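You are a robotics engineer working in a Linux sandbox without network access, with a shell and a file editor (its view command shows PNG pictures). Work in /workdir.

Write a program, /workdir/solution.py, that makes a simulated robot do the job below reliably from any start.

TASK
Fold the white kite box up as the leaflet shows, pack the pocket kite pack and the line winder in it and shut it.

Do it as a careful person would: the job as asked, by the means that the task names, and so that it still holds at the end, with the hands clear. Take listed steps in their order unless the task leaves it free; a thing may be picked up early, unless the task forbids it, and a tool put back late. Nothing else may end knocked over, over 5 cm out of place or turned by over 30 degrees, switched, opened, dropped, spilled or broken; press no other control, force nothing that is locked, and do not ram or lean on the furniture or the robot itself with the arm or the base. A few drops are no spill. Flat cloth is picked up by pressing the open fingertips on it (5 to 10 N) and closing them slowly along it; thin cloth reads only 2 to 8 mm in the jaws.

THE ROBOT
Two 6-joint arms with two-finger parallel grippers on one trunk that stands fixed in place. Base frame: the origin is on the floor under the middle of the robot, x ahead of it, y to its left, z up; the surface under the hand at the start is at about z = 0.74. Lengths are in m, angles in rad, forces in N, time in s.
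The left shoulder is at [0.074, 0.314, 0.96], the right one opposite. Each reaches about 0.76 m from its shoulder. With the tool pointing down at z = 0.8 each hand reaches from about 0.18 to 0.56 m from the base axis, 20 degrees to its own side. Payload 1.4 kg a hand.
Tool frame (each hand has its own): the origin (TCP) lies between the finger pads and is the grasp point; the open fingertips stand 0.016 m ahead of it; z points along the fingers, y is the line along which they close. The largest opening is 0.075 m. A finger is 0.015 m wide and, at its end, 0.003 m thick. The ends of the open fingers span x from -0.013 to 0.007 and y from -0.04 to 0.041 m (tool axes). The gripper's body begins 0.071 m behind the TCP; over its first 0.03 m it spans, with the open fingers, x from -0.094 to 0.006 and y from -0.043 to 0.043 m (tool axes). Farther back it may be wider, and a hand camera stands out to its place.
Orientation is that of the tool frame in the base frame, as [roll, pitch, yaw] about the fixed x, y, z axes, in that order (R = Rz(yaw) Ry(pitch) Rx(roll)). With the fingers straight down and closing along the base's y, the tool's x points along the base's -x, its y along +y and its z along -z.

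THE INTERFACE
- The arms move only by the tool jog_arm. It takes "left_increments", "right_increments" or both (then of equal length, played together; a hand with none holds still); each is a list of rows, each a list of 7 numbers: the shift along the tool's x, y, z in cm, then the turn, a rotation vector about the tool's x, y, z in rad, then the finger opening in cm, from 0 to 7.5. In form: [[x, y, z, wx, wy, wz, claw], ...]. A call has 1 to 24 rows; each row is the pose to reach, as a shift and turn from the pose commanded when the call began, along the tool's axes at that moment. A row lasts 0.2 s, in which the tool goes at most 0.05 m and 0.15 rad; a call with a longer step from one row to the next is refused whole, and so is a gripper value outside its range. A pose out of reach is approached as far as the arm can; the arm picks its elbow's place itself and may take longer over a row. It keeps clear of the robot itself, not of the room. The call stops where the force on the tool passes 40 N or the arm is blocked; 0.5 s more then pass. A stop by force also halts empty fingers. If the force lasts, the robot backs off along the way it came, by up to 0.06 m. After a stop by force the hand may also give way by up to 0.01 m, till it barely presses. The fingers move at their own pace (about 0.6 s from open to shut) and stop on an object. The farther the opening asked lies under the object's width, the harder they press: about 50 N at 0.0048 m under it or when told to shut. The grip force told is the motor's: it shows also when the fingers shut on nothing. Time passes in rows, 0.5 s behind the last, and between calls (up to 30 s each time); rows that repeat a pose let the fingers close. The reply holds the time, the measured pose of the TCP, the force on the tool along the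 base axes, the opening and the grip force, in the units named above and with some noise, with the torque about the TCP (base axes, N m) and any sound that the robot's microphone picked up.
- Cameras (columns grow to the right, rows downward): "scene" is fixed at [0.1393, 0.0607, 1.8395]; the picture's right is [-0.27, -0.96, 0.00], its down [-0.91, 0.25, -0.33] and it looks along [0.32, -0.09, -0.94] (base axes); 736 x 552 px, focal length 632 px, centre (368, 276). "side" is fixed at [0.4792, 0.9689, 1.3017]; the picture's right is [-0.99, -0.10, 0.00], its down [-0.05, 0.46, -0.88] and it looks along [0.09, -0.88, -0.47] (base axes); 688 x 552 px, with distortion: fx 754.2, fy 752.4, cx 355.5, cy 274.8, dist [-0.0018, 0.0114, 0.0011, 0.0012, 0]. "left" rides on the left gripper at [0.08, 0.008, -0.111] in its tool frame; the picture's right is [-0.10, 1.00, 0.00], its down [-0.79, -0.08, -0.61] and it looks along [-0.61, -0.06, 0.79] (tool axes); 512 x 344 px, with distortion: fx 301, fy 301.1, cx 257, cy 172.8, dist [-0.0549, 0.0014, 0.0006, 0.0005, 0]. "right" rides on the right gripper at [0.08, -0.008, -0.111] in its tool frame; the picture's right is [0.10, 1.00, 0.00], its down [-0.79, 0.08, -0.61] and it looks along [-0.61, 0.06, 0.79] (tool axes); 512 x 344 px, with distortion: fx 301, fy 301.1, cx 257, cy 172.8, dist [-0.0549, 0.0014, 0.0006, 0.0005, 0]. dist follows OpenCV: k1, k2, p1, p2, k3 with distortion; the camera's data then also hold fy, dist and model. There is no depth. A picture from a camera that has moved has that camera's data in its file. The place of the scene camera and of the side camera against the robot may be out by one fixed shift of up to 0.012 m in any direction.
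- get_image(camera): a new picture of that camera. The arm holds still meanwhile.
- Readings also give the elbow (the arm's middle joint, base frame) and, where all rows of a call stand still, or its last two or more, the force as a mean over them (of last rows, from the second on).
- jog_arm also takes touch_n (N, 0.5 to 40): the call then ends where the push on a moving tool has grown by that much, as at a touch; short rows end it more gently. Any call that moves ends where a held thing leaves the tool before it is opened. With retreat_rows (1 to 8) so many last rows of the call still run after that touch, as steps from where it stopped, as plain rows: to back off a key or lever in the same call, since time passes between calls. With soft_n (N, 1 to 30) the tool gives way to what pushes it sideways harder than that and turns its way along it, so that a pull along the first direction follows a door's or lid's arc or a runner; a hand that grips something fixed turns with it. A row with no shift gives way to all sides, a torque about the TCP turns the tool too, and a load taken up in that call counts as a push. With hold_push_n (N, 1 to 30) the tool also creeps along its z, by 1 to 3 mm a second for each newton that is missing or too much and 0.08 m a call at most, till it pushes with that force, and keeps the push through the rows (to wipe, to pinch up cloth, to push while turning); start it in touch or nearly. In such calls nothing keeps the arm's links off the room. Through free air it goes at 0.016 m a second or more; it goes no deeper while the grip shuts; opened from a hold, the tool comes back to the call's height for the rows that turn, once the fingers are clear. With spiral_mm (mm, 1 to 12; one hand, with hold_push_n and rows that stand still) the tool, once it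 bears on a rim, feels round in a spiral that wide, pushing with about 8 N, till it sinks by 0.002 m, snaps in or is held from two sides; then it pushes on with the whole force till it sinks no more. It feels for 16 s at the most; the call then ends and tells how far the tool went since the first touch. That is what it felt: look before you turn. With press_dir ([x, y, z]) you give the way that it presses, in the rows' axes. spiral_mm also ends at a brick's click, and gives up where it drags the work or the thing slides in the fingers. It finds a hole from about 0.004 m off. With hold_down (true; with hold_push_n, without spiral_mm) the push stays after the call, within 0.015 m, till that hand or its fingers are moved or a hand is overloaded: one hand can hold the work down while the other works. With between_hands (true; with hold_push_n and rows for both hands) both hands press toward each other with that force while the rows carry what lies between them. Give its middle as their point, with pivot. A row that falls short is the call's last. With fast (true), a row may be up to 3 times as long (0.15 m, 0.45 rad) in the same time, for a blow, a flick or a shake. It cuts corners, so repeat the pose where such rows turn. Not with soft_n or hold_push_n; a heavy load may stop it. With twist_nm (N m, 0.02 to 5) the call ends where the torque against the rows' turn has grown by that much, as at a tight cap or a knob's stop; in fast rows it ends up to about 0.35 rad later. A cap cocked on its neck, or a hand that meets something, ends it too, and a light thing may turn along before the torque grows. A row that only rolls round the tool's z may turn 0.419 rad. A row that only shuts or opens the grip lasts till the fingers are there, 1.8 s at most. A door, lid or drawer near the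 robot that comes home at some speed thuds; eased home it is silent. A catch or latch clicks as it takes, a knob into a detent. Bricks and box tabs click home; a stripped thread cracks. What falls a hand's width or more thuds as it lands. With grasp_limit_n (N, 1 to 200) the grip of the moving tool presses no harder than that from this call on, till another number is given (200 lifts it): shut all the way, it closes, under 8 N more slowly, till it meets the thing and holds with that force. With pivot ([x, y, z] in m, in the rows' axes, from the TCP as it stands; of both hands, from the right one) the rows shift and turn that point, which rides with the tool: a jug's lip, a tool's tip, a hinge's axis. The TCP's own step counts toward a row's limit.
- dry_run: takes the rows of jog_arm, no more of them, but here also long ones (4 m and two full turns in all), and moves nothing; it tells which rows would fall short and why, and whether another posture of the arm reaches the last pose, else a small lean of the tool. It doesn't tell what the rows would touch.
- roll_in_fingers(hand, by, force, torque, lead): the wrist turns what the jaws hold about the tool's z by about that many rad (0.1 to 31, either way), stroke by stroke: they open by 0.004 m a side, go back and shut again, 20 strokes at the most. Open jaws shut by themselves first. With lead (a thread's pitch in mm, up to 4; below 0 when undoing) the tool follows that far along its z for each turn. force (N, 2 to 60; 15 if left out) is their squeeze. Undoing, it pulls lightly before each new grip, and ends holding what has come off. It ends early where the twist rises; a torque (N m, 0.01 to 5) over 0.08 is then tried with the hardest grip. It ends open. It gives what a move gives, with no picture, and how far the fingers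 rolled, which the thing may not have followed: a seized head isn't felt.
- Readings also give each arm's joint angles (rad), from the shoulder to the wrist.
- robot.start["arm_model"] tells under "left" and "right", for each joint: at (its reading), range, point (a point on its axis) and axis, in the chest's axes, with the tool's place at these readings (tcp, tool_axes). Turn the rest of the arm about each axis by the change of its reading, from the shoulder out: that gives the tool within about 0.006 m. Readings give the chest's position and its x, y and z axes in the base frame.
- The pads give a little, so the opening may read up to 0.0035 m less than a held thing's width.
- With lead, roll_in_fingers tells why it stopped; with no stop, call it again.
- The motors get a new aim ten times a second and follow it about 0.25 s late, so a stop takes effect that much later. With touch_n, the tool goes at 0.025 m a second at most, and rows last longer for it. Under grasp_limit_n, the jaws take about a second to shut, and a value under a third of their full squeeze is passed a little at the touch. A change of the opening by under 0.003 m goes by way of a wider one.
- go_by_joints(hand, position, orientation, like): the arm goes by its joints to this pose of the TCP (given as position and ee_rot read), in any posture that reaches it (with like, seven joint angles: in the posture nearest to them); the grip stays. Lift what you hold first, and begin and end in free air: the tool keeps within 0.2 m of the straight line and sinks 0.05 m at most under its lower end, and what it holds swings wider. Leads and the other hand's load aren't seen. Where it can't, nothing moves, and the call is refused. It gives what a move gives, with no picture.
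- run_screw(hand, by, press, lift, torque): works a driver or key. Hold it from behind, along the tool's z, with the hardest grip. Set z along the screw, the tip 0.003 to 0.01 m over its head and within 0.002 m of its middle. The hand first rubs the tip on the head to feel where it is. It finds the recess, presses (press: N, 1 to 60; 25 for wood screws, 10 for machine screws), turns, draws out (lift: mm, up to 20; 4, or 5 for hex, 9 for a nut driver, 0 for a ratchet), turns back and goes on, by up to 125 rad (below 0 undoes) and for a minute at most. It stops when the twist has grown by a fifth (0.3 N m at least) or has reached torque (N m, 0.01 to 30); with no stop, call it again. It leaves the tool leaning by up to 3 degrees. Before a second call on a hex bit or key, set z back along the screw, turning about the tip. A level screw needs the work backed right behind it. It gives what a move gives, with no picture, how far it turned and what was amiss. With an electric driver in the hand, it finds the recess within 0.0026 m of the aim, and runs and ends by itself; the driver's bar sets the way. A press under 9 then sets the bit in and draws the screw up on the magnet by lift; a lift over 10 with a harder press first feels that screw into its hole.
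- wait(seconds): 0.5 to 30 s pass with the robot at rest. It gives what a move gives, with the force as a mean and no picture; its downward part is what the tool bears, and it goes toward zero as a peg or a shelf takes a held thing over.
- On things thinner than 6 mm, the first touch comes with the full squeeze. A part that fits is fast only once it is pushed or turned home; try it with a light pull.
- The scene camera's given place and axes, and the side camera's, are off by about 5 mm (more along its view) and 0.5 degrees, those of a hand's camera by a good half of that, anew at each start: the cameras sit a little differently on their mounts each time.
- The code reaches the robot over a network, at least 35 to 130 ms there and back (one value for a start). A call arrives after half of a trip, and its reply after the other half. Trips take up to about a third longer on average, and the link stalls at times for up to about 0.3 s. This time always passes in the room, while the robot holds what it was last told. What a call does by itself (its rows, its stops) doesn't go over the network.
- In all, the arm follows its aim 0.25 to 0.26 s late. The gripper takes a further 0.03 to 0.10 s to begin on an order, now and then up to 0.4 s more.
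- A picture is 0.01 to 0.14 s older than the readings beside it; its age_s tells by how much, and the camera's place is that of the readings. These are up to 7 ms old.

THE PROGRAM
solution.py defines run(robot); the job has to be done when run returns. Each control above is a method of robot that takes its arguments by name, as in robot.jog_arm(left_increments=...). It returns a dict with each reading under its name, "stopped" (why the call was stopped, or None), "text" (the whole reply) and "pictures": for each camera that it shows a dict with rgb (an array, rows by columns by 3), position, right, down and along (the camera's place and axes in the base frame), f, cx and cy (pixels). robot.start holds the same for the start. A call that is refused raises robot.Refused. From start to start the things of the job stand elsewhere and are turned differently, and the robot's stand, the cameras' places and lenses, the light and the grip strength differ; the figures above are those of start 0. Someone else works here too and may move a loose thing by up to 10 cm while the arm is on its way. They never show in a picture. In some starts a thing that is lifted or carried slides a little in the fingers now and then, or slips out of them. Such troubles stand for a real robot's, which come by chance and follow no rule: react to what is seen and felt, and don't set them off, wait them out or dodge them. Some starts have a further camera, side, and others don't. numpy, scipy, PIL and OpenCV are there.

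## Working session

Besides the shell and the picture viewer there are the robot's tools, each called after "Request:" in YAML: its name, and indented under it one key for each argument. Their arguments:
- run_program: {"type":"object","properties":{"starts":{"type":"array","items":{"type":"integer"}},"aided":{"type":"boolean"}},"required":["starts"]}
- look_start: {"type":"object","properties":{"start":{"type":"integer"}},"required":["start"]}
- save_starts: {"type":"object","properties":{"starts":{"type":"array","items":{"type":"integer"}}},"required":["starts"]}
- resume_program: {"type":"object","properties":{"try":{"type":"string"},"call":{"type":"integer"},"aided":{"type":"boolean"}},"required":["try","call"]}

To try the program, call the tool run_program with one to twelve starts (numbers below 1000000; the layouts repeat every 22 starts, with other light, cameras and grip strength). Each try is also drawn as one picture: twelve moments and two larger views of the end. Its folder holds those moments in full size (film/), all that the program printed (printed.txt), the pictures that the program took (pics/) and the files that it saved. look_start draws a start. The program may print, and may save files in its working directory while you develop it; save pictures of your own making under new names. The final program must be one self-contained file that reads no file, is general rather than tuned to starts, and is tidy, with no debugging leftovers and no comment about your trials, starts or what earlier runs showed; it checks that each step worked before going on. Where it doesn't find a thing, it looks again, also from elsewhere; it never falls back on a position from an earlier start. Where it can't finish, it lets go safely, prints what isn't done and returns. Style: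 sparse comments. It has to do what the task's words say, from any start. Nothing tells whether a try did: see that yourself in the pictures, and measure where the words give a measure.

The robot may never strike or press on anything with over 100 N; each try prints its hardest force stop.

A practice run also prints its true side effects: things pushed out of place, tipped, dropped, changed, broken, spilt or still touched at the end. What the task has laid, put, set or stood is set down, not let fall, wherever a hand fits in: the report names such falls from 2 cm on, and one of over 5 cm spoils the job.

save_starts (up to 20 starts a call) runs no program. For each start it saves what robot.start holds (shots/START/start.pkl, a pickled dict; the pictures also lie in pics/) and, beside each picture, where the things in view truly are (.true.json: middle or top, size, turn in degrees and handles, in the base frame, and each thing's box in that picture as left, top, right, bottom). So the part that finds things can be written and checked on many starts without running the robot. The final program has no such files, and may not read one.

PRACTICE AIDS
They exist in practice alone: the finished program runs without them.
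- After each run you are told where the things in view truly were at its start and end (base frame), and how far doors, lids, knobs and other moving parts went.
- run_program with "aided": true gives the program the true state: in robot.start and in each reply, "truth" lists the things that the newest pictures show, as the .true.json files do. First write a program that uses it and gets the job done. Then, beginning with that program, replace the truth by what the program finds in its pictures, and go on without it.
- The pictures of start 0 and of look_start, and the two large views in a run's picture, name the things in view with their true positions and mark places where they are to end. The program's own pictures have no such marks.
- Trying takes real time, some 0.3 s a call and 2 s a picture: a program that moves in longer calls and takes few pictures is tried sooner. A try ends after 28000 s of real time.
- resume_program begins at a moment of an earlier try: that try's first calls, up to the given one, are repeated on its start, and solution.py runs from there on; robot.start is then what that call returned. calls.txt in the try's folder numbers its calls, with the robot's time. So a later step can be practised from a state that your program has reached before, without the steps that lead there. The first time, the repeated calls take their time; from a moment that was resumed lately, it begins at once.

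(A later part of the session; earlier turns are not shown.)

```bash
cd /workdir && cat dev/i_pack.py dev/f_sight.py
```

```text
REAR, FRONT = 32.0, 38.0


class Packer(Folder):
    """Packs the things, folds the lid's flaps and shuts the box."""

    def __init__(self, robot):
        super().__init__(robot)
        self.carried, self.held, self.pushed = None, {}, {}

    def nearer(self, T):
        return self.arms["left" if T[1, 3] > 0 else "right"]

    def handy(self, place, clear):
        """Whether a thing there is in easy reach and, if asked, out of the way of the folding."""
        reach = np.hypot(place[0] - 60, abs(place[1]) - 300)
        return reach < 480 and place[0] > 320 and abs(place[1]) > clear

    def set_aside(self, name, clear):
        """Slides a thing to a free and handy part of the table."""
        for _ in range(4):
            view = self.find(name)
            top, arm = self.things[name][:3, 3], self.nearer(self.things[name])
            if self.handy(top, clear):
                return
            self.clear_view(arm)
            wood = 0
            for view in (view, self.shoot(arm.hand)):
                (seen,), grid = view.from_above([np.maximum(-view.card, 0) * (1 - view.red)], vec(450, 0, TABLE), (250, 720), 10)
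                wood = np.maximum(wood, seen)
            wood[np.linalg.norm(grid - top, axis=2) < 85] = 1
            room = cv2.distanceTransform((wood > 0.6).astype(np.uint8), cv2.DIST_L2, 3) * 10
            spots = [(np.linalg.norm(p - top) - 2 * min(r, 85), *p[:2]) for p, r in zip(grid.reshape(-1, 3), room.ravel())
                     if r > 55 and p[1] * top[1] > 0 and p[0] > 370 and self.handy(p + 30 * EX, clear + 25)]
            if not spots:
                return
            goal = vec(*min(spots)[1:], top[2])
            corner = vec(np.clip(top[0], goal[0] - 20, goal[0] + 60), *goal[1:])
            del self.things[name]
            points = np.vstack([np.linspace(top, corner, 5), np.linspace(corner, goal, 3)[1:]])
            self.drag({arm: [self.pointing(arm, p) for p in points]}, 6)
            self.clear_view()
        self.find(name)

    def take(self, arm, name):
        """Picks a thing up across its width; tells whether it is in the hand."""
        _, width, height = SIZES[name]

        def hand(T, flip):
            return pose(frame(-EZ, flip * T[:3, 0]), (*T[:2, 3], TABLE + height - 12))

        T = self.things[name]
        flip = self.best_flip(arm, lambda flip: [Step(hand(T, flip))])
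        self.travel(arm, hand(T, flip) @ pose(None, (30, 0, -100)), 74)
        score, T = self.pin(self.shoot(arm.hand), name, T, 24)
        if score < 0.45:
            return False
        grasp = hand(T, flip)
        self.move({arm: [Step(raised(grasp, 45)), Step(raised(grasp, 18))]})
        self.move({arm: [Step(grasp)]}, 40)
        self.move({arm: [Step(grasp, 0)]}, rest=6, grasp_limit_n=40)
        if not width - 12 < arm.width < width + 4:
            self.let_go(arm, 74)
            return False
        del self.things[name]
        self.carried, self.held = inverse(arm.pose) @ T, {arm: grasp}
        self.move({arm: [Step(raised(grasp, 20)), Step(raised(grasp, 95))]})
        return True

    def put(self, arm, name, v, lean):
        """Sets the held thing down in the box, at v from its middle."""
        _, width, height = SIZES[name]

        def hand(v, rise, lean):
            rise += height - 9 + width / 2 * abs(sind(lean))
            return placed(self.box.T, (0, v, rise), tilted(90 + lean, -arm.side)).T

        way = [hand(v / 4, 85, max(lean, 8)), hand(v / 2, 42, (lean + max(lean, 4)) / 2), hand(v, 20, lean), hand(v, 0, lean)]
        self.travel(arm, way[0], speed=120)
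        self.held = {}
        if arm.width < width - 14:
            return
        view = self.shoot(arm.hand)
        view.T = hand(0, 0, 0) @ inverse(arm.pose) @ view.T
        score, T = self.pin(view, name, hand(0, 0, 0) @ self.carried, 30, True)
        slid = apply(inverse(hand(0, 0, 0)), T[:3, 3])[0] if score > 0.35 else 0
        self.probe(f"slid {slid:.0f} score {score:.2f}")
        way = [T @ pose(None, (-slid, 0, 0)) for T in way]
        self.move({arm: [Step(T) for T in way[:3]]}, 60)
        self.move({arm: [Step(way[3]), Step(way[3], None, -2 * EZ)]}, 25)
        self.move({arm: [Step(way[3], arm.width + 9)]}, rest=4)
        self.move({arm: [Step(T) for T in way[2::-1]]}, 70)

    def in_box(self, name):
        """Where the last look shows the thing in the box, in the box's frame; None if it does not."""
        middle = apply(self.box.T, (0, 0, 3 + SIZES[name][2]))
        score, T = max((find_thing(view, name, middle, (45, 45), 3, range(0, 360, 6), True) for view in self.views), key=lambda found: found[0])
        self.probe(f"slid in box {name[-4:]} {score:.2f} {apply(inverse(self.box.T), T[:3, 3]).round()} {wrap(heading(T[:3, 0]) - heading(self.box.T[:3, 0])):.0f}")
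        return inverse(self.box.T) @ T if score > 0.4 else None

    def on_tuck(self, arm, along, lean, lid, fold, torque=0.0, pull=0.0):
        side, C = -arm.side, self.box.bent({"lid": lid}).crease("tuck", -along * arm.side)
        step = placed(C, 25 * ray(fold), tilted(fold, side, lean * side), 0, -pull * EZ)
        step.wrench[3:] += C[:3, 0] * (torque + 0.025 * pull * cosd(fold))
        return step

    def hold_tuck(self, arm, along=34.0, leans=(52, 60), later=()):
        """Pinches the tuck flap with a lean of the hand that also suits the later angles of lid and flap."""
        def steps(lean):
            now = self.on_tuck(arm, along, lean, self.box.angle("lid"), self.box.angle("tuck"))
            return arm, [now, Step(backed(now.T, 48))] + [self.on_tuck(arm, along, lean, *row) for row in later]

        lean, = self.pick(steps, leans, enough=0.15)
        self.grip(arm, steps(lean)[1][0].T, 40, 48, 55)
        return lean

    def fold_tuck(self, arm, end=123.0):
        """Turns the pinched tuck flap over; the lid leans back so that the hand can follow."""
        lid, tuck, free = self.box.angle("lid"), self.box.angle("tuck"), 0.68 * (end - 17)
        over = np.array([(lid, tuck, 0, 0), (min(lid, 10), max(tuck, 20), 0.3, 2.5), (0, 50, 0.25, 2.5),
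                         (-25, 92, 0.18, 4), (-46, end, 0.2, 3.5)])
        back = np.array([over[-1], (-35, free, 0, 0), (11, free - 10, 0, -2.5), (-2, free - 5, 0, 0)])
        lean = self.hold_tuck(arm, 0, (34, 40, 28, 46), back)
        self.hold_rim(self.other(arm))
        for way, pause in ((over, 4), (back, 0.5)):
            for a, b in zip(way, way[1:]):
                self.move({arm: [self.on_tuck(arm, 0, lean, *row) for row in np.linspace(a, b, 6)[1:]]}, 60, rest=2)
            self.probe("fold")
            self.note(self.robot.wait(seconds=pause))
        self.let_go(arm, 34, 55)
        self.unhold(self.other(arm))

    def push_round(self, arm, name, along, radius, end, hand, need, held=None):
        """Pushes a panel round its crease with the shut fingers, a little at a time, as hard as it takes.
        hand and need give the hand's turn and the force at an angle; the other hand may have pinched the lid at held."""
        mate, angle, extra, C = self.other(arm), self.box.angle(name), 0.0, self.box.crease(name, along)

        def crease():
            return C if held is None else mate.pose @ inverse(held) @ C

        def thickness(angle):
            return HALF + np.abs(ray(angle + 90) @ hand(angle)) @ vec(7.5, 3, 0)

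        def step(angle, gap=0.0, push=0.0):
            point = radius * ray(angle) - (gap + thickness(angle)) * ray(angle + 90)
            return placed(crease(), point, hand(angle), 0, push * ray(angle + 86))

        def play(steps, speed):
            paths = {arm: steps}
            if held is not None:
                back = [-0.9 * s.wrench[:3] for s in steps]
                paths[mate] = [Step(held, 0, f, np.cross(s.T[:3, 3] - held[:3, 3], f) / 1300) for s, f in zip(steps, back)]
            self.move(paths, speed, rest=1)

        near = step(angle, 15).T
        self.travel(arm, max(raised(near, 30), backed(near, 40), key=arm.margin), 0)
        play([step(angle, 10)], 70)
        for _ in range(12):
            goal = min(angle + min(22, 1400 / radius), end)
            play([step(a, 0, need(a) + extra) for a in ((angle + goal) / 2, goal)], 50)
            tip = apply(inverse(crease()), arm.pose[:3, 3])[1:]
            angle = goal + wrap(heading(tip) - goal) + np.degrees(thickness(goal) / np.linalg.norm(tip))
            extra = np.clip(extra + np.clip(0.003 * radius * (goal - angle), -2, 1.0), -1, 105 / radius)
            self.probe(f"goal {goal:.0f} got {angle:.0f} r {np.linalg.norm(tip):.0f} extra {extra:.1f}")
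            if angle > end - 3:
                break
        self.note(self.robot.wait(seconds=3))
        free = 0.68 * (angle - 17) - min(14, 500 / radius)
        play([step(a) for a in np.linspace(angle, free, 6)] + [Step(backed(step(free, 4).T, 55))], 80)
        self.pushed[name] = max(angle, self.pushed.get(name, 0))

    def fold_wing(self, arm, end=151.0):
        side = -arm.side
        self.push_round(arm, ("wing", side), 166, 35, end, lambda a: tilted(np.interp(a, (0, 60, 150), (-7, 15, 50)), side, -30 * side),
                        lambda a: np.interp(a, (0, 35, 70, 150), (2, 4.5, 3, 3.8)), self.other(arm).aim.T)

    def lower_lid(self, arm, end=74.0):
        side = -arm.side
        self.push_round(arm, "lid", 36 * side, 92, end,
                        lambda a: tilted(np.interp(a, (0, 68), (-13, 8)), side, np.interp(a, (0, 50), (64, 25)) * side),
                        lambda a: np.interp(a, (-20, 15, 70), (1.5, 3, 2)))

    def hold_rim(self, arm):
        side = -arm.side
        self.hold(arm, placed(self.box.T, (90.5 * side, -22, 65), leaning(90 - 90 * side, 58)).T, 15)

    def on_lid(self, arm, angle, elevation, opening, gap=0.0, press=0.0, push=0.0):
        """The rear finger on the lid, near the tuck flap's crease; push is the front finger's force."""
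        side, ahead, lean = -arm.side, ray(angle + 90), np.interp(angle, (48, 76), (33, 18))
        point = (LID - REAR) * ray(angle) - (gap + HALF) * ahead + 6 * sind(lean) * ray(elevation)
        force = press * ahead + push * ray(angle + 200)
        return placed(self.box.crease("lid"), point, tilted(elevation, side, lean * side), opening, force, -side * opening / 2)

    def squeezed(self, arm):
        """The tuck flap's angle between the jaws, from where the fingertips' corners are."""
        def slope(points):
            return max(heading(p) % 360 + np.degrees(HALF / np.linalg.norm(p)) for p in points)

        hand = inverse(self.box.crease("lid")) @ arm.pose
        rear, front = (apply(hand, cuboid((-6, 6), (s * arm.side * arm.width / 2,), (0,)))[:, 1:] for s in (1, -1))
        lid = slope(rear)
        return slope(front - LID * ray(lid)[1:]) - lid

    def tuck_in(self, arm, fold=108.0):
        """The jaws squeeze lid and tuck flap together over their crease and lower them till the flap is behind the
        front wall. A flap that is squeezed too far loses the spring that keeps the lid shut."""
        def run(*rows, speed=40):
            self.move({arm: [self.on_lid(arm, *row) for row in rows]}, speed, rest=2, grasp_limit_n=40)

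        def astride(angle, fold, slack=0.0):
            span = REAR * ray(0) + FRONT * ray(fold)
            opening = np.linalg.norm(span) + 3.5 + slack
            return angle, max(angle - 90 + heading(span[1:]), -14), opening, slack / 2, (angle - first) / 15, max(fold - free, 0) / 16

        first, free = self.box.angle("lid"), self.box.angle("tuck")
        low = min(first + 8, 46)
        self.travel(arm, raised(self.on_lid(arm, *astride(first, free, 12)).T, 38), 75)
        run(astride(first, free, 12), speed=70)
        run(astride(first, free, 4), *(astride(low, f) for f in np.linspace(free + 12, fold, 4)))
        aim = fold
        for angle in (52, 58, 65, 72):
            found = self.squeezed(arm)
            self.probe(f"tuck {found:.0f}")
            if abs(found - fold) > 5:
                aim += np.clip(fold - found, -9, 9)
            run(astride(angle, aim))
        self.probe(f"tuck {self.squeezed(arm):.0f}")
        run(*np.linspace(astride(72, aim), (78, 8, 52, 0, 2, 0), 4)[1:], (82, 4, 58, 0, 2.2), (86, 0, 64, 0, 2.5), speed=30)

    def press_lid(self, arm, seconds):
        if self.box.angle("lid") > 68:
            self.travel(arm, self.on_lid(arm, 78, 0, 64, 25).T, 64)
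            self.move({arm: [self.on_lid(arm, 78, 0, 64, 2)]}, 50)
        self.move({arm: [self.on_lid(arm, 88, 0, 64, press=2.5), self.on_lid(arm, 92, 0, 64, press=8)]}, 25)
        self.probe("pressed")
        self.note(self.robot.wait(seconds=seconds))
        self.move({arm: [self.on_lid(arm, angle, 0, 64) for angle in (90, 80)]}, 12)
        self.unhold(arm, 55)


class Camera:
    """Where a camera is said to be (on its tool or in the room), and how far it truly is from there."""

    def __init__(self, data, arm):
        self.arm, self.error = arm, np.zeros(6)
        self.given = View(data).T if arm is None else inverse(arm.reading) @ View(data).T
        self.spread = np.repeat((0.5, 8) if arm is None else (0.3, 3.5), 3)

    @property
    def mount(self):
        return shifted(self.given, self.error)


class Watcher(Pilot):
    """Calibrates arms and cameras on the flat blank and keeps track of the box and the things."""

    def __init__(self, robot):
        super().__init__(robot)
        self.cameras = {name: Camera(data, self.arms.get(name)) for name, data in robot.start["pictures"].items()
                        if name in ("scene", *HANDS)}
        self.sightings, self.places, self.views = [], [], []
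        self.seen, self.latched = {}, set()

    def shoot(self, name):
        camera, view = self.cameras[name], View(self.robot.get_image(camera=name)["pictures"][name])
        if camera.arm is None:
            view.joints, view.T = None, camera.mount
        else:
            view.joints = camera.arm.bent(camera.arm.kin.solve(view.T @ inverse(camera.given))[0])
            view.T = camera.arm.tool_at(view.joints) @ camera.mount
        for arm in self.arms.values():
            for hull in gripper_hulls(arm.width):
                view.hide(apply(arm.pose @ inverse(TIP), hull), 6)
            if arm is not camera.arm:
                for *middle, radius in arm_balls(arm, arm.pose, arm.width)[18:]:
                    view.hide(middle + 1.1 * radius * BALL)
        return view

    def clear_view(self, *arms):
        for arm in arms or self.arms.values():
            self.travel(arm, pose(frame(-EZ, -EX), (230, 560 * arm.side, TABLE + 230)), 0)

    def facing(self, arm, target, azimuth, elevation, roll, distance, above=12.0):
        """Hand pose from which the hand's camera sees the target over the fingers."""
        R = leaning(azimuth, elevation) @ turn(EZ, roll)
        return pose(R @ turn(EX, -above), target - distance * R[:, 2]) @ inverse(self.cameras[arm.hand].mount) @ TIP

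    def spread_poses(self, arm, count):
        """Poses that show the blank and differ widely in their joint angles, in a handy order."""
        target = apply(self.box.T, (0, 50, 0))
        poses = [self.facing(arm, target, *c) for c in product(range(0, 360, 30), (48, 65, 85), range(0, 360, 40), (250, 330))]
        poses = [T for T in poses if arm.margin(T) > 0.2 and room_clearance(arm_balls(arm, T, 0)) > 55]
        joints = np.array([arm.joints_for(T) for T in poses])
        scaled = (joints - joints.mean(0)) / joints.std(0)
        chosen = [np.linalg.norm(scaled, axis=1).argmax()]
        while len(chosen) < count:
            chosen.append(np.linalg.norm(scaled[:, None] - scaled[chosen], axis=2).min(1).argmax())
        now = arm.joints
        while chosen:
            nearest = min(chosen, key=lambda i: np.abs(joints[i] - now).max())
            chosen.remove(nearest)
            now = joints[nearest]
            yield poses[nearest]

    def sight(self, name):
        """Notes where a camera is as seen from the flat blank."""
        view = self.shoot(name)
        certainty = aim_camera(view, self.box)
        if certainty is not None:
            noise = np.diag(np.repeat((0.01, 0.1) if view.joints is None else (0.07, 0.35), 3) ** 2)
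            weight = np.linalg.cholesky(np.linalg.inv(np.linalg.inv(certainty) + noise)).T
            self.sightings.append((name, view.joints, len(self.places) - 1, inverse(self.box.T) @ view.T, weight))
        return certainty is not None

    def calibrate(self, count):
        """Looks at the blank from many poses, then solves for the joints' and the cameras' errors."""
        for _ in range(3):
            kept = len(self.sightings)
            self.places.append(self.box.T)
            self.sight("scene")
            for arm in self.arms.values():
                home = arm.aim.T
                for T in self.spread_poses(arm, count):
                    self.travel(arm, T, 0)
                    self.sight(arm.hand)
                self.travel(arm, home)
            self.find_box()
            if np.linalg.norm(self.box.T[:3, 3] - self.places[-1][:3, 3]) < 4:
                return self.solve()
            del self.sightings[kept:]
        raise Trouble("the flat box does not lie still")

    def solve(self):
        arms, cameras = list(self.arms.values()), list(self.cameras.values())
        spread = np.concatenate([(0.15, 0.15, 2.5, 6, 6, 1.5), np.full(12, 2.5)] + [c.spread for c in cameras]
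                                + [(3, 30, 30)] * len(self.places))
        middle = pose(None, (0, 0, 919))

        def take(x):
            trunk, *parts = x[:18 + 6 * len(cameras)].reshape(-1, 6)
            for arm, part in zip(arms, parts):
                arm.offsets, arm.trunk = np.radians(part), shifted(middle, trunk) @ inverse(middle) @ TRUNK
            for camera, part in zip(cameras, parts[2:]):
                camera.error = part.copy()
            return [shifted(T, np.r_[0, 0, d, 0]) for T, d in zip(self.places, x[18 + 6 * len(cameras):].reshape(-1, 3))]

        def misses(x):
            places, out = take(x), [x / spread]
            for name, q, place, seen, weight in self.sightings:
                camera = self.cameras[name]
                E = inverse(places[place] @ seen) @ (camera.mount if q is None else camera.arm.tool_at(q) @ camera.mount)
                out.append(weight @ np.r_[np.degrees(log_rot(E[:3, :3])), E[:3, 3]])
            return np.concatenate(out)

        self.result = least_squares(misses, np.zeros(len(spread)), loss="soft_l1", f_scale=2, x_scale=spread, ftol=1e-4)
        self.box.T = take(self.result.x)[-1]
        for arm in arms:
            arm.aim = Step(arm.pose, arm.aim.opening)

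    def look(self, ranges={}, busy=()):
        """Brings the box up to date; hands that are not busy draw back to look at it."""
        free = [arm for arm in self.arms.values() if arm not in busy]
        self.park(*free)
        self.views = [self.shoot("scene")] + [self.shoot(arm.hand) for arm in free]
        self.follow(self.views, ranges)

    def follow(self, views, ranges):
        """Starts from what the last stroke should have done; failing that, from what was before, and farther afield."""
        homes, before, best = [view.T for view in views], Box(self.box.T, self.seen), (None, -1)
        for guess, span in product((self.box, before), ((24, 8), (120, 45), (220, 45))):
            for view, home in zip(views, homes):
                view.T = home
            best = max(best, track(views, guess, ranges, self.latched, *span), key=lambda found: found[1])
            if best[1] > 0.6:
                break
        if best[1] < 0.3:
            raise Trouble("the box is not seen where it should be")
        self.box, self.share = best
        self.seen = self.box.angles

    def find_box(self):
        for _ in range(3):
            view = self.shoot("scene")
            box = find_blank(view)
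            if box:
                self.box = fit([view], box, {"turn": 5, "shift": 20}, (0.01, 0.1), (8, 5, 3))[0]
                return
            self.clear_view()
        raise Trouble("the flat box is not found")

    def find(self, name):
        """Looks for a thing on the table: from above with the arms out of the way, then with the hands' cameras."""
        def views():
            yield self.shoot("scene")
            self.clear_view()
            yield self.shoot("scene")
            for arm, y in product(sorted(self.arms.values(), key=lambda arm: arm.side * (1 if name == WINDER else -1)), (560, 280)):
                self.travel(arm, pose(frame(-EZ, -EX), (230, y * arm.side, TABLE + 230)), 0)
                yield self.shoot(arm.hand)

        for view in views():
            score, T = find_thing(view, name, vec(500, 0, TABLE + SIZES[name][2]), (240, 720), 4, range(0, 360, 8))
            if score > 0.5:
                self.things[name] = self.pin(view, name, T)[1]
                return view
        raise Trouble(f"the {name} is not found")

    def pin(self, view, name, T, size=12, on_card=False):
        """Refines the pose of a thing that is about at T."""
        yaws = heading(T[:3, 0]) + np.arange(-12, 12.1, 1.5)
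        return find_thing(view, name, T[:3, 3], (size, size), 1.5, yaws, on_card)
```

```bash
cd /workdir && cat dev/d_robot.py dev/x_dev.py; cat dev/e1.py dev/e2.py dev/lg.sh dev/rep.sh
```

```text
STIFFNESS = vec(78, 78, 78, 12, 11, 11)
DEADBAND = np.radians([0.24, 0.7, 0.42, 0.4, 0.42, 0.41])
LASH = np.radians([0.13, 0.07, 0.06, 0.03, 0.05, 0.03])
SAG = np.radians([0, 0.05, 0.08, 0.6, 1.0, 0])
FLEX = np.radians([0.05, 0.055, 0.03, 0.3, 0.34, 0.33])
TIP = pose(None, (0, 0, 15))
TRUNK = about(vec(60, 0, 919), EY, -0.95)


class Trouble(Exception):
    pass


class Step:
    """Pose of the point between the fingertips, opening, and the force that the hand is to exert there."""

    def __init__(self, T, opening=None, force=(0, 0, 0), torque=(0, 0, 0)):
        self.T, self.opening, self.wrench = T, opening, np.r_[force, torque].astype(float)

    def toward(self, other, s):
        wrench = self.wrench + s * (other.wrench - self.wrench)
        return Step(blend(self.T, other.T, s), other.opening, wrench[:3], wrench[3:])


class Arm:
    """One soft arm: turns wanted poses and forces into commands, and readings into true poses."""

    def __init__(self, start, hand):
        self.hand, self.side = hand, SIDE[hand]
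        self.kin = Kinematics(start, hand)
        self.offsets, self.lead = np.zeros(6), np.zeros(6)
        self.trunk, self.shift = TRUNK, np.zeros(3)
        self.read(start)
        self.adopt()

    def read(self, reply):
        R = Rotation.from_euler("xyz", reply[self.hand + "_ee_rot"]).as_matrix()
        self.reading = pose(R, 1000 * np.array(reply[self.hand + "_position"]))
        self.joints = self.kin.solve(self.reading)[0]
        self.width = 1000 * reply[self.hand + "_width"]
        self.posture = list(reply[self.hand + "_joint angles"])

    def adopt(self):
        """After a stop the commanded pose is known only roughly."""
        self.command, self.wanted, self.lost = self.reading, self.joints, True
        self.aim = Step(self.pose, self.width)

    def jacobian(self, q):
        links = self.kin.links(q)
        tip = (links[-1] @ self.kin.home @ TIP)[:3, 3]
        axes = np.array([T[:3, :3] @ a for T, a in zip(links, self.kin.axes)])
        points = np.array([apply(T, p) for T, p in zip(links, self.kin.points)])
        return np.hstack([np.cross(axes, tip - points) / 1000, axes]).T

    def sag(self, q):
        kin, links = self.kin, self.kin.links(q)
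        masses = ((1, 1.47, (kin.points[1] + kin.points[2]) / 2), (2, 0.98, (kin.points[2] + kin.points[3]) / 2),
                  (3, 0.47, kin.wrist - vec(20, 0, 20)), (4, 0.4, kin.wrist), (5, 0.7, apply(kin.home, (-40, 0, -90))))
        torque = np.zeros(6)
        for j in range(1, 5):
            moment = sum(m * (apply(links[i], c) - apply(links[j], kin.points[j])) for i, m, c in masses if i >= j)
            axis = links[j][:3, :3] @ kin.axes[j]
            torque[j] = 0.00981 * (axis[1] * moment[0] - axis[0] * moment[1])
        return SAG * torque

    @property
    def load(self):
        """Joint torques beyond friction."""
        lag = self.kin.solve(self.command)[0] - self.joints
        return STIFFNESS * (lag - np.clip(lag, -DEADBAND, DEADBAND))

    @property
    def force(self):
        return np.linalg.lstsq(self.jacobian(self.joints)[:3].T, self.load, rcond=None)[0]

    @property
    def pose(self):
        return self.tool_at(self.bent(self.joints)) @ TIP

    def bent(self, q):
        return q + self.sag(q) - FLEX * self.load - LASH * self.lead / DEADBAND

    def tool_at(self, q):
        return pose(None, self.shift) @ self.trunk @ self.kin.tool(q + self.offsets)

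    def joints_for(self, T):
        q = self.kin.solve(inverse(self.trunk) @ pose(None, -self.shift) @ T @ inverse(TIP))[0]
        return q - self.offsets - self.sag(q)

    def margin(self, T):
        true = self.kin.solve(T @ inverse(TIP))[1]
        return true if true < -0.05 else self.kin.solve(self.kin.tool(self.joints_for(T)))[1]

    def command_for(self, step):
        """Call in the order of the path: the command leads each joint by its friction."""
        q = self.joints_for(step.T)
        self.lead = np.clip(self.lead + 3 * (q - self.wanted), -DEADBAND, DEADBAND)
        self.wanted = q
        return self.kin.tool(q + self.lead * (1 + LASH / DEADBAND) + (self.jacobian(q).T @ step.wrench) * (1 / STIFFNESS + FLEX))


class Rig:
    """Moves the hands along true poses."""

    def __init__(self, robot):
        self.robot = robot
        self.arms = {hand: Arm(robot.start, hand) for hand in HANDS}
        self.clicks = 0

    def note(self, reply):
        for arm in self.arms.values():
            arm.read(reply)
        self.reply = reply
        self.clicks += reply["text"].count("click")
        return reply

    def recover(self, moving):
        """A stop takes back the commands of both hands; one that was holding something down presses again."""
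        stopped = self.reply["stopped"]
        holding = {arm: [arm.aim] for arm in self.arms.values() if stopped and arm not in moving and arm.aim.wrench.any()}
        for arm in self.arms.values():
            if stopped or arm in moving:
                arm.adopt()
        if holding:
            self.move(holding, 28)

    def pin_command(self, arm):
        """A tiny move to an absolute pose, in free air, makes the commanded pose known again."""
        step = Step(pose(None, 2 * EZ) @ arm.pose, arm.aim.opening)
        command = arm.command_for(step)
        angles = Rotation.from_matrix(command[:3, :3]).as_euler("xyz")
        try:
            self.note(self.robot.go_by_joints(hand=arm.hand, position=(command[:3, 3] / 1000).tolist(),
                                              orientation=angles.tolist(), like=arm.posture))
        except self.robot.Refused:
            return
        arm.command, arm.aim = command, step
        arm.lost = False
        if self.reply["stopped"]:
            self.recover([arm])

    def move(self, paths, speed=100.0, rest=0, **options):
        """paths: {arm: [Step, ...]}, played together. speed is in mm/s."""
        rows = {arm: [] for arm in paths}
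        now = {arm: arm.aim for arm in paths}
        for i in range(max(len(path) for path in paths.values())):
            goal, count = {}, 1
            for arm, path in paths.items():
                a, b = now[arm], path[min(i, len(path) - 1)]
                goal[arm] = b = Step(b.T, a.opening if b.opening is None else b.opening, b.wrench[:3], b.wrench[3:])
                D = inverse(a.T) @ b.T
                travel = np.linalg.norm(D[:3, 3]) + 2 * np.linalg.norm((b.wrench - a.wrench)[:3])
                count = max(count, travel / (0.2 * speed),
                            np.linalg.norm(log_rot(D[:3, :3])) / min(0.12, 0.04 + speed / 1000))
            count = int(np.ceil(count - 1e-3))
            for arm in paths:
                rows[arm] += [now[arm].toward(goal[arm], k / count) for k in range(1, count + 1)]
            now = goal
        for arm in paths:
            rows[arm] += rows[arm][-1:] * rest
            worst = min(arm.margin(step.T) for step in rows[arm])
            if worst < 0:
                print("out of reach", arm.hand, round(worst, 2))
        return self.play(rows, **options)

    def play(self, rows, **options):
        first, total = 0, len(next(iter(rows.values())))
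        while first < total:
            call, ends = dict(options), {}
            for arm, path in rows.items():
                back, call[arm.hand + "_increments"], last = inverse(arm.command), [], np.eye(4)
                for step in path[first:first + 24]:
                    ends[arm] = (arm.command_for(step), step)
                    D = back @ ends[arm][0]
                    jump = inverse(last) @ D
                    share = min(1, 48 / (np.linalg.norm(jump[:3, 3]) + 1e-6), 0.145 / (np.linalg.norm(log_rot(jump[:3, :3])) + 1e-6))
                    last = blend(last, D, share)
                    row = [*(last[:3, 3] / 10), *log_rot(last[:3, :3]), np.clip(step.opening, 0, 75) / 10]
                    call[arm.hand + "_increments"].append([float(x) for x in row])
                ends[arm] = (arm.command @ last, step)
            reply = self.note(self.robot.jog_arm(**call))
            for arm in rows:
                arm.command, arm.aim = ends[arm]
            if reply["stopped"] or "out of reach" in reply["text"]:
                self.recover(rows)
                row = re.search(r"stopped in row (\d+).*left the tool", reply["text"])
                if not row:
                    return False
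                first += max(int(row.group(1)) - 1, 1) - 24
            first += 24
        return True

import pickle, os, sys, time, copy, traceback, builtins
np.set_printoptions(precision=1,suppress=True,linewidth=160)
LOGF=open('log.txt','w')
def print(*a,**k):
    builtins.print(*a,**k,file=LOGF); LOGF.flush()
NCALL=[0]; OPT={'probe':(),'override':True,'stop':None}
LONG={'front wall':'front','back wall':'back','lid':'lid','tuck flap':'tuck'}
for _s,_n in ((1,'right'),(-1,'left')):
    for _k,_v in {'front ear':'front ear','back ear':'back ear','lid wing':'wing','outer wall':'outer','wall top':'top','inner wall':'inner'}.items(): LONG[f'{_n} {_k}']=(_v,_s)
TRUE={'T':None,'angles':{},'things':{},'fresh':set(),'tilt':0}; RAW=[]
def absorb(tr):
    for x in tr or []:
        n=x['name']
        if n=='white kite box': TRUE['T']=pose(turn(EZ,x['yaw']),(x['centre'][0]*1000,x['centre'][1]*1000,740)); TRUE['tilt']=x['tilt']; TRUE['fresh'].add('T')
        elif n[15:] in LONG: TRUE['angles'][LONG[n[15:]]]=x['now']; TRUE['fresh'].add(LONG[n[15:]])
        elif n in SIZES: TRUE['things'][n]=(1000*np.array(x['centre']),x['yaw'],x.get('tilt'))
class Counting:
    def __init__(s,r): s.r=r; s.start=r.start; s.Refused=r.Refused; absorb(r.start.get('truth'))
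    def __getattr__(s,n):
        def f(**k):
            NCALL[0]+=1; r=getattr(s.r,n)(**k)
            if n=='get_image': absorb(r.get('truth')); RAW[:]=[r['pictures'][k['camera']]]
            else: TRUE['fresh']=set()
            return r
        return f
_note=Rig.note
def note(self,reply):
    ex=[l[:330 if 'out of reach' in l else 110] for l in reply['text'].split('\n') if l and not l.startswith(('left_','right_','time','chest','stops so','left joints','right joints'))]
    F=[f"{h[0]}{np.linalg.norm(reply[h+'_force']):.0f}" for h in HANDS if np.linalg.norm(reply[h+'_force'])>29]
    fr=sys._getframe(1)
    while fr.f_code.co_name in ('play','move','new','run','squeeze','bear'): fr=fr.f_back
    if ex or F: print('  NOTE',NCALL[0],f'{fr.f_code.co_name}:{fr.f_lineno}',*F,*ex)
    if NCALL[0]>OPT.get('cap',1e9): raise KeyboardInterrupt
    if 0: print('  NOTE',NCALL[0],sys._getframe(3).f_code.co_name,*ex)
    return _note(self,reply)
Rig.note=note
def short(n): return n if isinstance(n,str) else ''.join(w[0] for w in n[0].split())+'+-'[n[1]<0]
LAST={}; MISS=[]
def fmt(est=None):
    A=TRUE['angles']; T=TRUE['T']
    if T is None: return f"{est.T[:2,3].round().astype(int).tolist()} {heading(est.T[:3,0]):.0f} "+' '.join(f'{short(k)}={v:.0f}' for k,v in est.angles.items() if abs(v-LAST.get(k,0))>1.4 and not LAST.update({k:v})) if est else ''
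    ch=[k for k in NAMES if k in TRUE['fresh'] and (abs(A[k]-LAST.get(k,0))>1.4 or est and abs(est.angle(k)-A[k])>2.5)]; LAST.update({k:A[k] for k in ch})
    s=f"{T[:2,3].round().astype(int).tolist()} {heading(T[:3,0]):.0f}"+(f" tilt {TRUE['tilt']}" if TRUE['tilt']>1 else '')
    if est: s+=f" e{(est.T-T)[:2,3].round().astype(int).tolist()}{wrap(heading(est.T[:3,0])-heading(T[:3,0])):+.0f}"
    return s+' '+' '.join(f'{short(k)}={A[k]:.0f}'+(f'({est.angle(k)-A[k]:+.0f})' if est and abs(est.angle(k)-A[k])>1.5 else '') for k in ch)
def show(arm,B,tag=''):
    t=lambda T: (inverse(B)@T)[:3,3]
    print(tag,arm.hand[0],'tip',t(arm.pose),'aim',t(arm.aim.T),'F',B[:3,:3].T@arm.force,'w',round(arm.width,1))
def probe(self,tag):
    if isinstance(tag,Exception): print('TROUBLE',NCALL[0],repr(tag),[f'{f.name}:{f.lineno}' for f in traceback.extract_tb(tag.__traceback__)[1:]]); snap(self,('scene','side')); return
    if tag.startswith('miss'):
        MISS.append(tuple(map(float,tag.split()[1:3])))
        if MISS[-1][0]>5 or MISS[-1][1]>0.035: print('   ',NCALL[0],tag,sys._getframe(2).f_code.co_name)
        return
    if tag.startswith('gap'): print('   ',NCALL[0],tag,'z',round(min(a.pose[2,3] for a in self.arms.values() if a.width>5)-740) if max(a.width for a in self.arms.values())>5 else ''); return
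    if not tag.startswith(tuple(OPT['probe'])):
        if tag.startswith(('slid','tuck','est')): print('   ',tag)
        return
    snap(self,('scene','side'))
    print(NCALL[0],' ',tag,fmt())
    for a in self.arms.values():
        if a.aim.T[2,3]<900: show(a,self.box.T,'     ')
Pilot.probe=probe
_shoot=Watcher.shoot
def shoot(self,name):
    v=_shoot(self,name); d=dict(RAW[0]); d['rgb']=cv2.imencode('.jpg',np.asarray(d['rgb'],np.uint8),[1,96,cv2.IMWRITE_JPEG_SAMPLING_FACTOR,cv2.IMWRITE_JPEG_SAMPLING_FACTOR_444])[1]; v.raw=(d,v.T,cv2.imencode('.png',v.free.astype('u1'))[1]); return v
Watcher.shoot=shoot
_follow=Watcher.follow; LOOKS=open('looks.pkl','wb')
def follow(self,views,ranges):
    prior=self.box; t=time.process_time()
    try: _follow(self,views,ranges)
    except Trouble as e:
        raise
        self.share=0
    if TRUE['T'] is not None:
        pickle.dump((NCALL[0],[v.raw for v in views],(prior.T,prior.angles),ranges,copy.deepcopy(TRUE)),LOOKS); LOOKS.flush()
    print(NCALL[0],sys._getframe(2).f_code.co_name if sys._getframe(2).f_code.co_name!='expect' else sys._getframe(3).f_code.co_name,fmt(self.box),f'F{self.box.angle("front"):.0f} B{self.box.angle("back"):.0f} q{self.share:.2f}')
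    if TRUE['T'] is not None:
        bad=[k for k in TRUE['fresh'] if k!='T' and abs(self.box.angle(k)-TRUE['angles'][k])>7]
        if 'T' in TRUE['fresh'] and (np.linalg.norm((self.box.T-TRUE['T'])[:2,3])>28 or abs(wrap(heading(self.box.T[:3,0])-heading(TRUE['T'][:3,0])))>7): bad.append('T')
        if bad: print('  TRACKFAIL',*map(short,bad))
Watcher.follow=follow
def after(cls,name,f):
    old=getattr(cls,name)
    def new(self,*a,**k):
        r=old(self,*a,**k); f(self,r,*a); return r
    setattr(cls,name,new)
after(Watcher,'find_box',lambda s,r:print(NCALL[0],'blank',fmt(s.box)))
after(Watcher,'solve',lambda s,r:print(NCALL[0],'cal',len(s.sightings),round(s.result.cost),fmt(s.box),s.result.x[:6]))
def snap(s,cams):
    for c in cams:
        if c=='any': c='side' if 'side' in s.robot.start['pictures'] else 'scene'
        if c in s.robot.start['pictures']: s.robot.get_image(camera=c)
def film(s,r,paths,*a):
    fr=sys._getframe(2)
    while fr.f_code.co_name in ('play','run'): fr=fr.f_back
    if fr.f_code.co_name in OPT.get('film',()):
        n=NCALL[0]; snap(s,[next(iter(paths)).hand if c=='hand' else c for c in OPT.get('cams',('side',))]); B=inverse(s.box.T)
        print(n,f' {fr.f_code.co_name[:8]}:{fr.f_lineno}',fmt() if OPT.get('cams',1) else '',*[f"| {a.hand[0]} w{a.width:.1f}/{a.aim.opening:.0f} g{s.reply[a.hand+'_finger_force']:.1f} {apply(B,a.pose[:3,3]).round()} e{B[:3,:3]@(a.pose-a.aim.T)[:3,3]} F{(B[:3,:3]@a.force).round()}" for a in paths])
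after(Rig,'move',film)
def tt(n): return (TRUE['things'][n][0].round().astype(int).tolist(),*TRUE['things'][n][1:]) if n in TRUE['things'] else ''
after(Watcher,'find',lambda s,r,n:print(NCALL[0],'find',n[-4:],s.things[n][:2,3].round().astype(int).tolist(),round(heading(s.things[n][:3,0])),tt(n)))
after(Packer,'take',lambda s,r,a,n:print(NCALL[0],'take',r,round(a.width,1),tt(n)))
after(Job,'pack',lambda s,r,n,*a:print('    in box',*[(apply(inverse(TRUE['T']),p).round().astype(int).tolist(),round(wrap(y-heading(TRUE['T'][:3,0]))),t) for p,y,t in TRUE['things'].values()]))
def save(job,k):
    robot,job.robot=job.robot,None; reply,job.reply=job.reply,None; job.result=None
    def plain(o): return {n:(plain(v) if isinstance(v,(Arm,Camera,Box,Step,Kinematics)) else v) for n,v in o.__dict__.items() if n!='arm'}
    pickle.dump(dict(k=k,call=NCALL[0],start={n:v for n,v in robot.start.items() if n!='truth'} if not os.path.exists('start.pkl') else None,arms={h:{n:getattr(a,n) for n in ('offsets','trunk','lead','shift','command','wanted','reading','joints','width','lost')} for h,a in job.arms.items()},
        aims={h:(a.aim.T,a.aim.opening,a.aim.wrench) for h,a in job.arms.items()},cams={n:c.error for n,c in job.cameras.items()},box=(job.box.T,job.box.angles),things=job.things,
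        extra={n:v for n,v in job.__dict__.items() if n in('sightings','places','clicks','seen','broken','latched','pushed')},true=TRUE),open(f'state{k}.pkl','wb'))
    open('start.pkl','w'); job.robot,job.reply=robot,reply
def restore(robot):
    import glob
    here=1000*np.r_[robot.start['left_position'],robot.start['right_position']]; best=None
    for f in glob.glob('/workdir/runs/*/state*.pkl'):
        if int(f.split('/')[-2].split('_')[0])<63: continue
        d=pickle.load(open(f,'rb')); gap=np.abs(here-np.r_[d['arms']['left']['reading'][:3,3],d['arms']['right']['reading'][:3,3]]).sum()
        if best is None or gap<best[0]: best=(gap,f,d)
    gap,f,d=best; run=f.split('/')[-2]; print('restored',run,d['k'],round(gap,2)); OPT['k']=d['k']
    st=next(s for s in (pickle.load(open(f,'rb'))['start'] for f in sorted(glob.glob(f'/workdir/runs/{run}/state*.pkl'))) if s)
    robot=Counting(robot); robot.start=st; job=Job(robot); NCALL[0]=d['call']; TRUE.update(d['true'])
    for h,a in job.arms.items(): a.__dict__.update(d['arms'][h]); T,o,w=d['aims'][h]; a.aim=Step(T,o,w[:3],w[3:])
    for n,c in job.cameras.items(): c.error=d['cams'][n]
    job.box=Box(*d['box']); job.things=d['things']; job.__dict__.update(d['extra']); job.reply=None; return job
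def go(job,last=99):
    first=OPT.get('k',0)
    try:
        if first>1: job.look()
        for k,(what,step) in enumerate(job.steps()):
            if first<=k<=last:
                t=job.carry_out(step,OPT.get('tries',2))
                if t: raise t
                save(job,k+1); print(f'== state{k+1} at call {NCALL[0]}: {what} (cpu {time.process_time():.0f})')
        job.robot.wait(seconds=30); snap(job,('scene','left')); print('END',fmt(),TRUE['angles']['lid'],TRUE['angles']['tuck'],TRUE['angles']['front'])
        print('DONE',np.percentile(MISS,(50,90,100),axis=0).T*((1,),(100,)))
    except (Exception,KeyboardInterrupt) as e:
        print('FAILED',NCALL[0],repr(e),[f'{f.name}:{f.lineno}' for f in traceback.extract_tb(e.__traceback__)[1:]])
        snap(job,('scene','side'))
        print('   ',fmt())
def run(robot):
    OPT.update(cap=900, probe=('pressed','rolled'))
    go(Job(Counting(robot)))
def run(robot):
    OPT.update(cap=640, probe=(), film=('roll_side',), cams=('any',), tries=1)
    real=Folder.latch; done=set()
    def latch(self,arm,high,low):
        if arm in done: return real(self,arm,high,low)
        done.add(arm)
        for _ in range(4):
            self.move({arm: [Step(raised(high,8), arm.width + 3.2)]}, 40)
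            self.move({arm: [Step(raised(high,8), 0)]}, rest=4, grasp_limit_n=45)
        snap(self,('any',)); print('forced',fmt(),arm.width,self.clicks)
        self.move({arm: [Step(arm.aim.T, 30)]}, rest=3)
        self.move({arm: [Step(raised(arm.aim.T, 80))]})
        return False
    Folder.latch=latch
    go(restore(robot),7)
#!/bin/bash
# usage: lg.sh RUN_startS from to [width]
sed -E 's/ (roll_sid|crease_t|squeeze|latch|let_go):[0-9]+//; s/ q0\./ q./; s/\. /,/g; s/\.\]/]/g; s/ +/ /g; s/, /,/g; s/\[ /[/g; s/ \]/]/g; s/the commanded pose.*//; s/\(the readings.*//' /workdir/runs/$1/log.txt | grep -v "held thing left" | sed -n "$2,$3p" | cut -c1-${4:-150}
#!/bin/bash
# short report of a run: retries and troubles only
for d in /workdir/runs/$1_start*; do echo "=== ${d##*_start}: $(awk '/^== state/{printf "%s ",$5+0}' $d/log.txt)"; grep -E "TROUBLE|FAILED|^END|NOTE|TRACKFAIL|^out of" $d/log.txt | grep -vE "held thing left|heard: click|^  NOTE [0-9]+ [a-z_]+:[0-9]+ [lr][0-9]+( [lr][0-9]+)?$|TRACKFAIL( w[+-])+$" | cut -c1-${2:-130} | head -${3:-8}; done
```

```bash
cd /workdir && tail -25 runs/081_start101/log.txt | cut -c1-170; ls runs/081_start101/pics | tail -30; sed -n 1,287p dev/c_fit.py | grep -n "def find_thing" ; awk '/^def find_thing/,/^def [a-z_]+\(.*\):$/' dev/c_fit.py | head -5; grep -n "def " dev/c_fit.py
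```

```text
492 take False 73.8 ([493, -363, 748], 64.0, 0)
497 pack [402, 2] -91 e[-1, -3]+0  F86 B86 q0.68
    slid in box nder 0.23 [-42.  17.  20.] -167
TROUBLE 497 Trouble('the line winder is not in the box') ['<lambda>:1898', 'new:1987', 'pack:1817', 'attempts:1682']
506 carry_out [402, 2] -91 e[-1, -3]+0  F86 B85 q0.68
    slid in box nder 0.24 [-42.  17.  20.] -167
510 find nder [486, -360] 63 ([493, -363, 748], 64.0, 0)
512 take False 73.8 ([493, -363, 748], 64.0, 0)
517 pack [402, 2] -91 e[-1, -2]+0  F86 B86 q0.66
    slid in box nder 0.23 [-42.  17.  20.] -167
521 find nder [486, -360] -117 ([493, -363, 748], 64.0, 0)
523 take False 74.2 ([493, -363, 748], 64.0, 0)
528 pack [402, 2] -91 e[-1, -3]+0  F86 B86 q0.68
    slid in box nder 0.23 [-42.  17.  20.] -167
532 find nder [486, -360] 63 ([493, -363, 748], 64.0, 0)
534 take False 74.2 ([493, -363, 748], 64.0, 0)
539 pack [402, 2] -91 e[-1, -2]+0  F86 B86 q0.68
    slid in box nder 0.24 [-45.  20.  20.] -173
543 find nder [486, -360] -117 ([493, -363, 748], 64.0, 0)
545 take False 73.8 ([493, -363, 748], 64.0, 0)
550 pack [402, 2] -91 e[-1, -3]+0  F86 B86 q0.67
    slid in box nder 0.24 [-42.  17.  20.] -167
TROUBLE 550 Trouble('the line winder is not in the box') ['<lambda>:1898', 'new:1987', 'pack:1817', 'attempts:1682']
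FAILED 554 Trouble('the line winder is not in the box') ['carry_out:1880', '<lambda>:1898', 'new:1987', 'pack:1817', 'attempts:1682']
    [402, 2] -91 
576_scene.json
576_scene.png
578_right.json
578_right.png
581_scene.json
581_scene.png
582_left.json
582_left.png
583_right.json
583_right.png
584_scene.json
584_scene.png
587_scene.json
587_scene.png
589_right.json
589_right.png
592_scene.json
592_scene.png
593_left.json
593_left.png
594_right.json
594_right.png
595_scene.json
595_scene.png
596_side.json
596_side.png
599_scene.json
599_scene.png
600_side.json
600_side.png
263:def find_thing(view, name, middle, size, step, yaws, on_card=False):
def find_thing(view, name, middle, size, step, yaws, on_card=False):
3:def sample(image, pixels):
13:    def __init__(self, data):
31:    def pixels(self, local):
42:    def project(self, points):
45:    def hide(self, points, border=0):
52:    def from_above(self, maps, middle, size, step):
59:    def edges(self, poses, chosen=slice(None)):
78:    def drops(self, points, away, reach):
90:    def matches(self, poses, reach, chosen):
103:def twist_of(point, axis):
108:def shifted(T, x):
113:def own_twists(T):
117:def fit(views, box, slack, camera_slack, reaches, chosen=slice(None)):
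148:def aim_camera(view, box):
161:def search(view, box, shift, spin, chosen=slice(None)):
179:def support(views, box, chosen):
191:def scan(views, box, name, low, high, shown):
201:def track(views, box, ranges, latched, shift=24, spin=8):
221:def lid_gap(view, box):
225:    def blue(us, vs, zs):
232:def match_shape(maps, grid, paint, radius, yaws):
248:def find_blank(view):
263:def find_thing(view, name, middle, size, step, yaws, on_card=False):
269:    def paint(u, v, yaw):
270:        def patch(low, high, half, at=(0, 0)):
274:        def outline(border):
```

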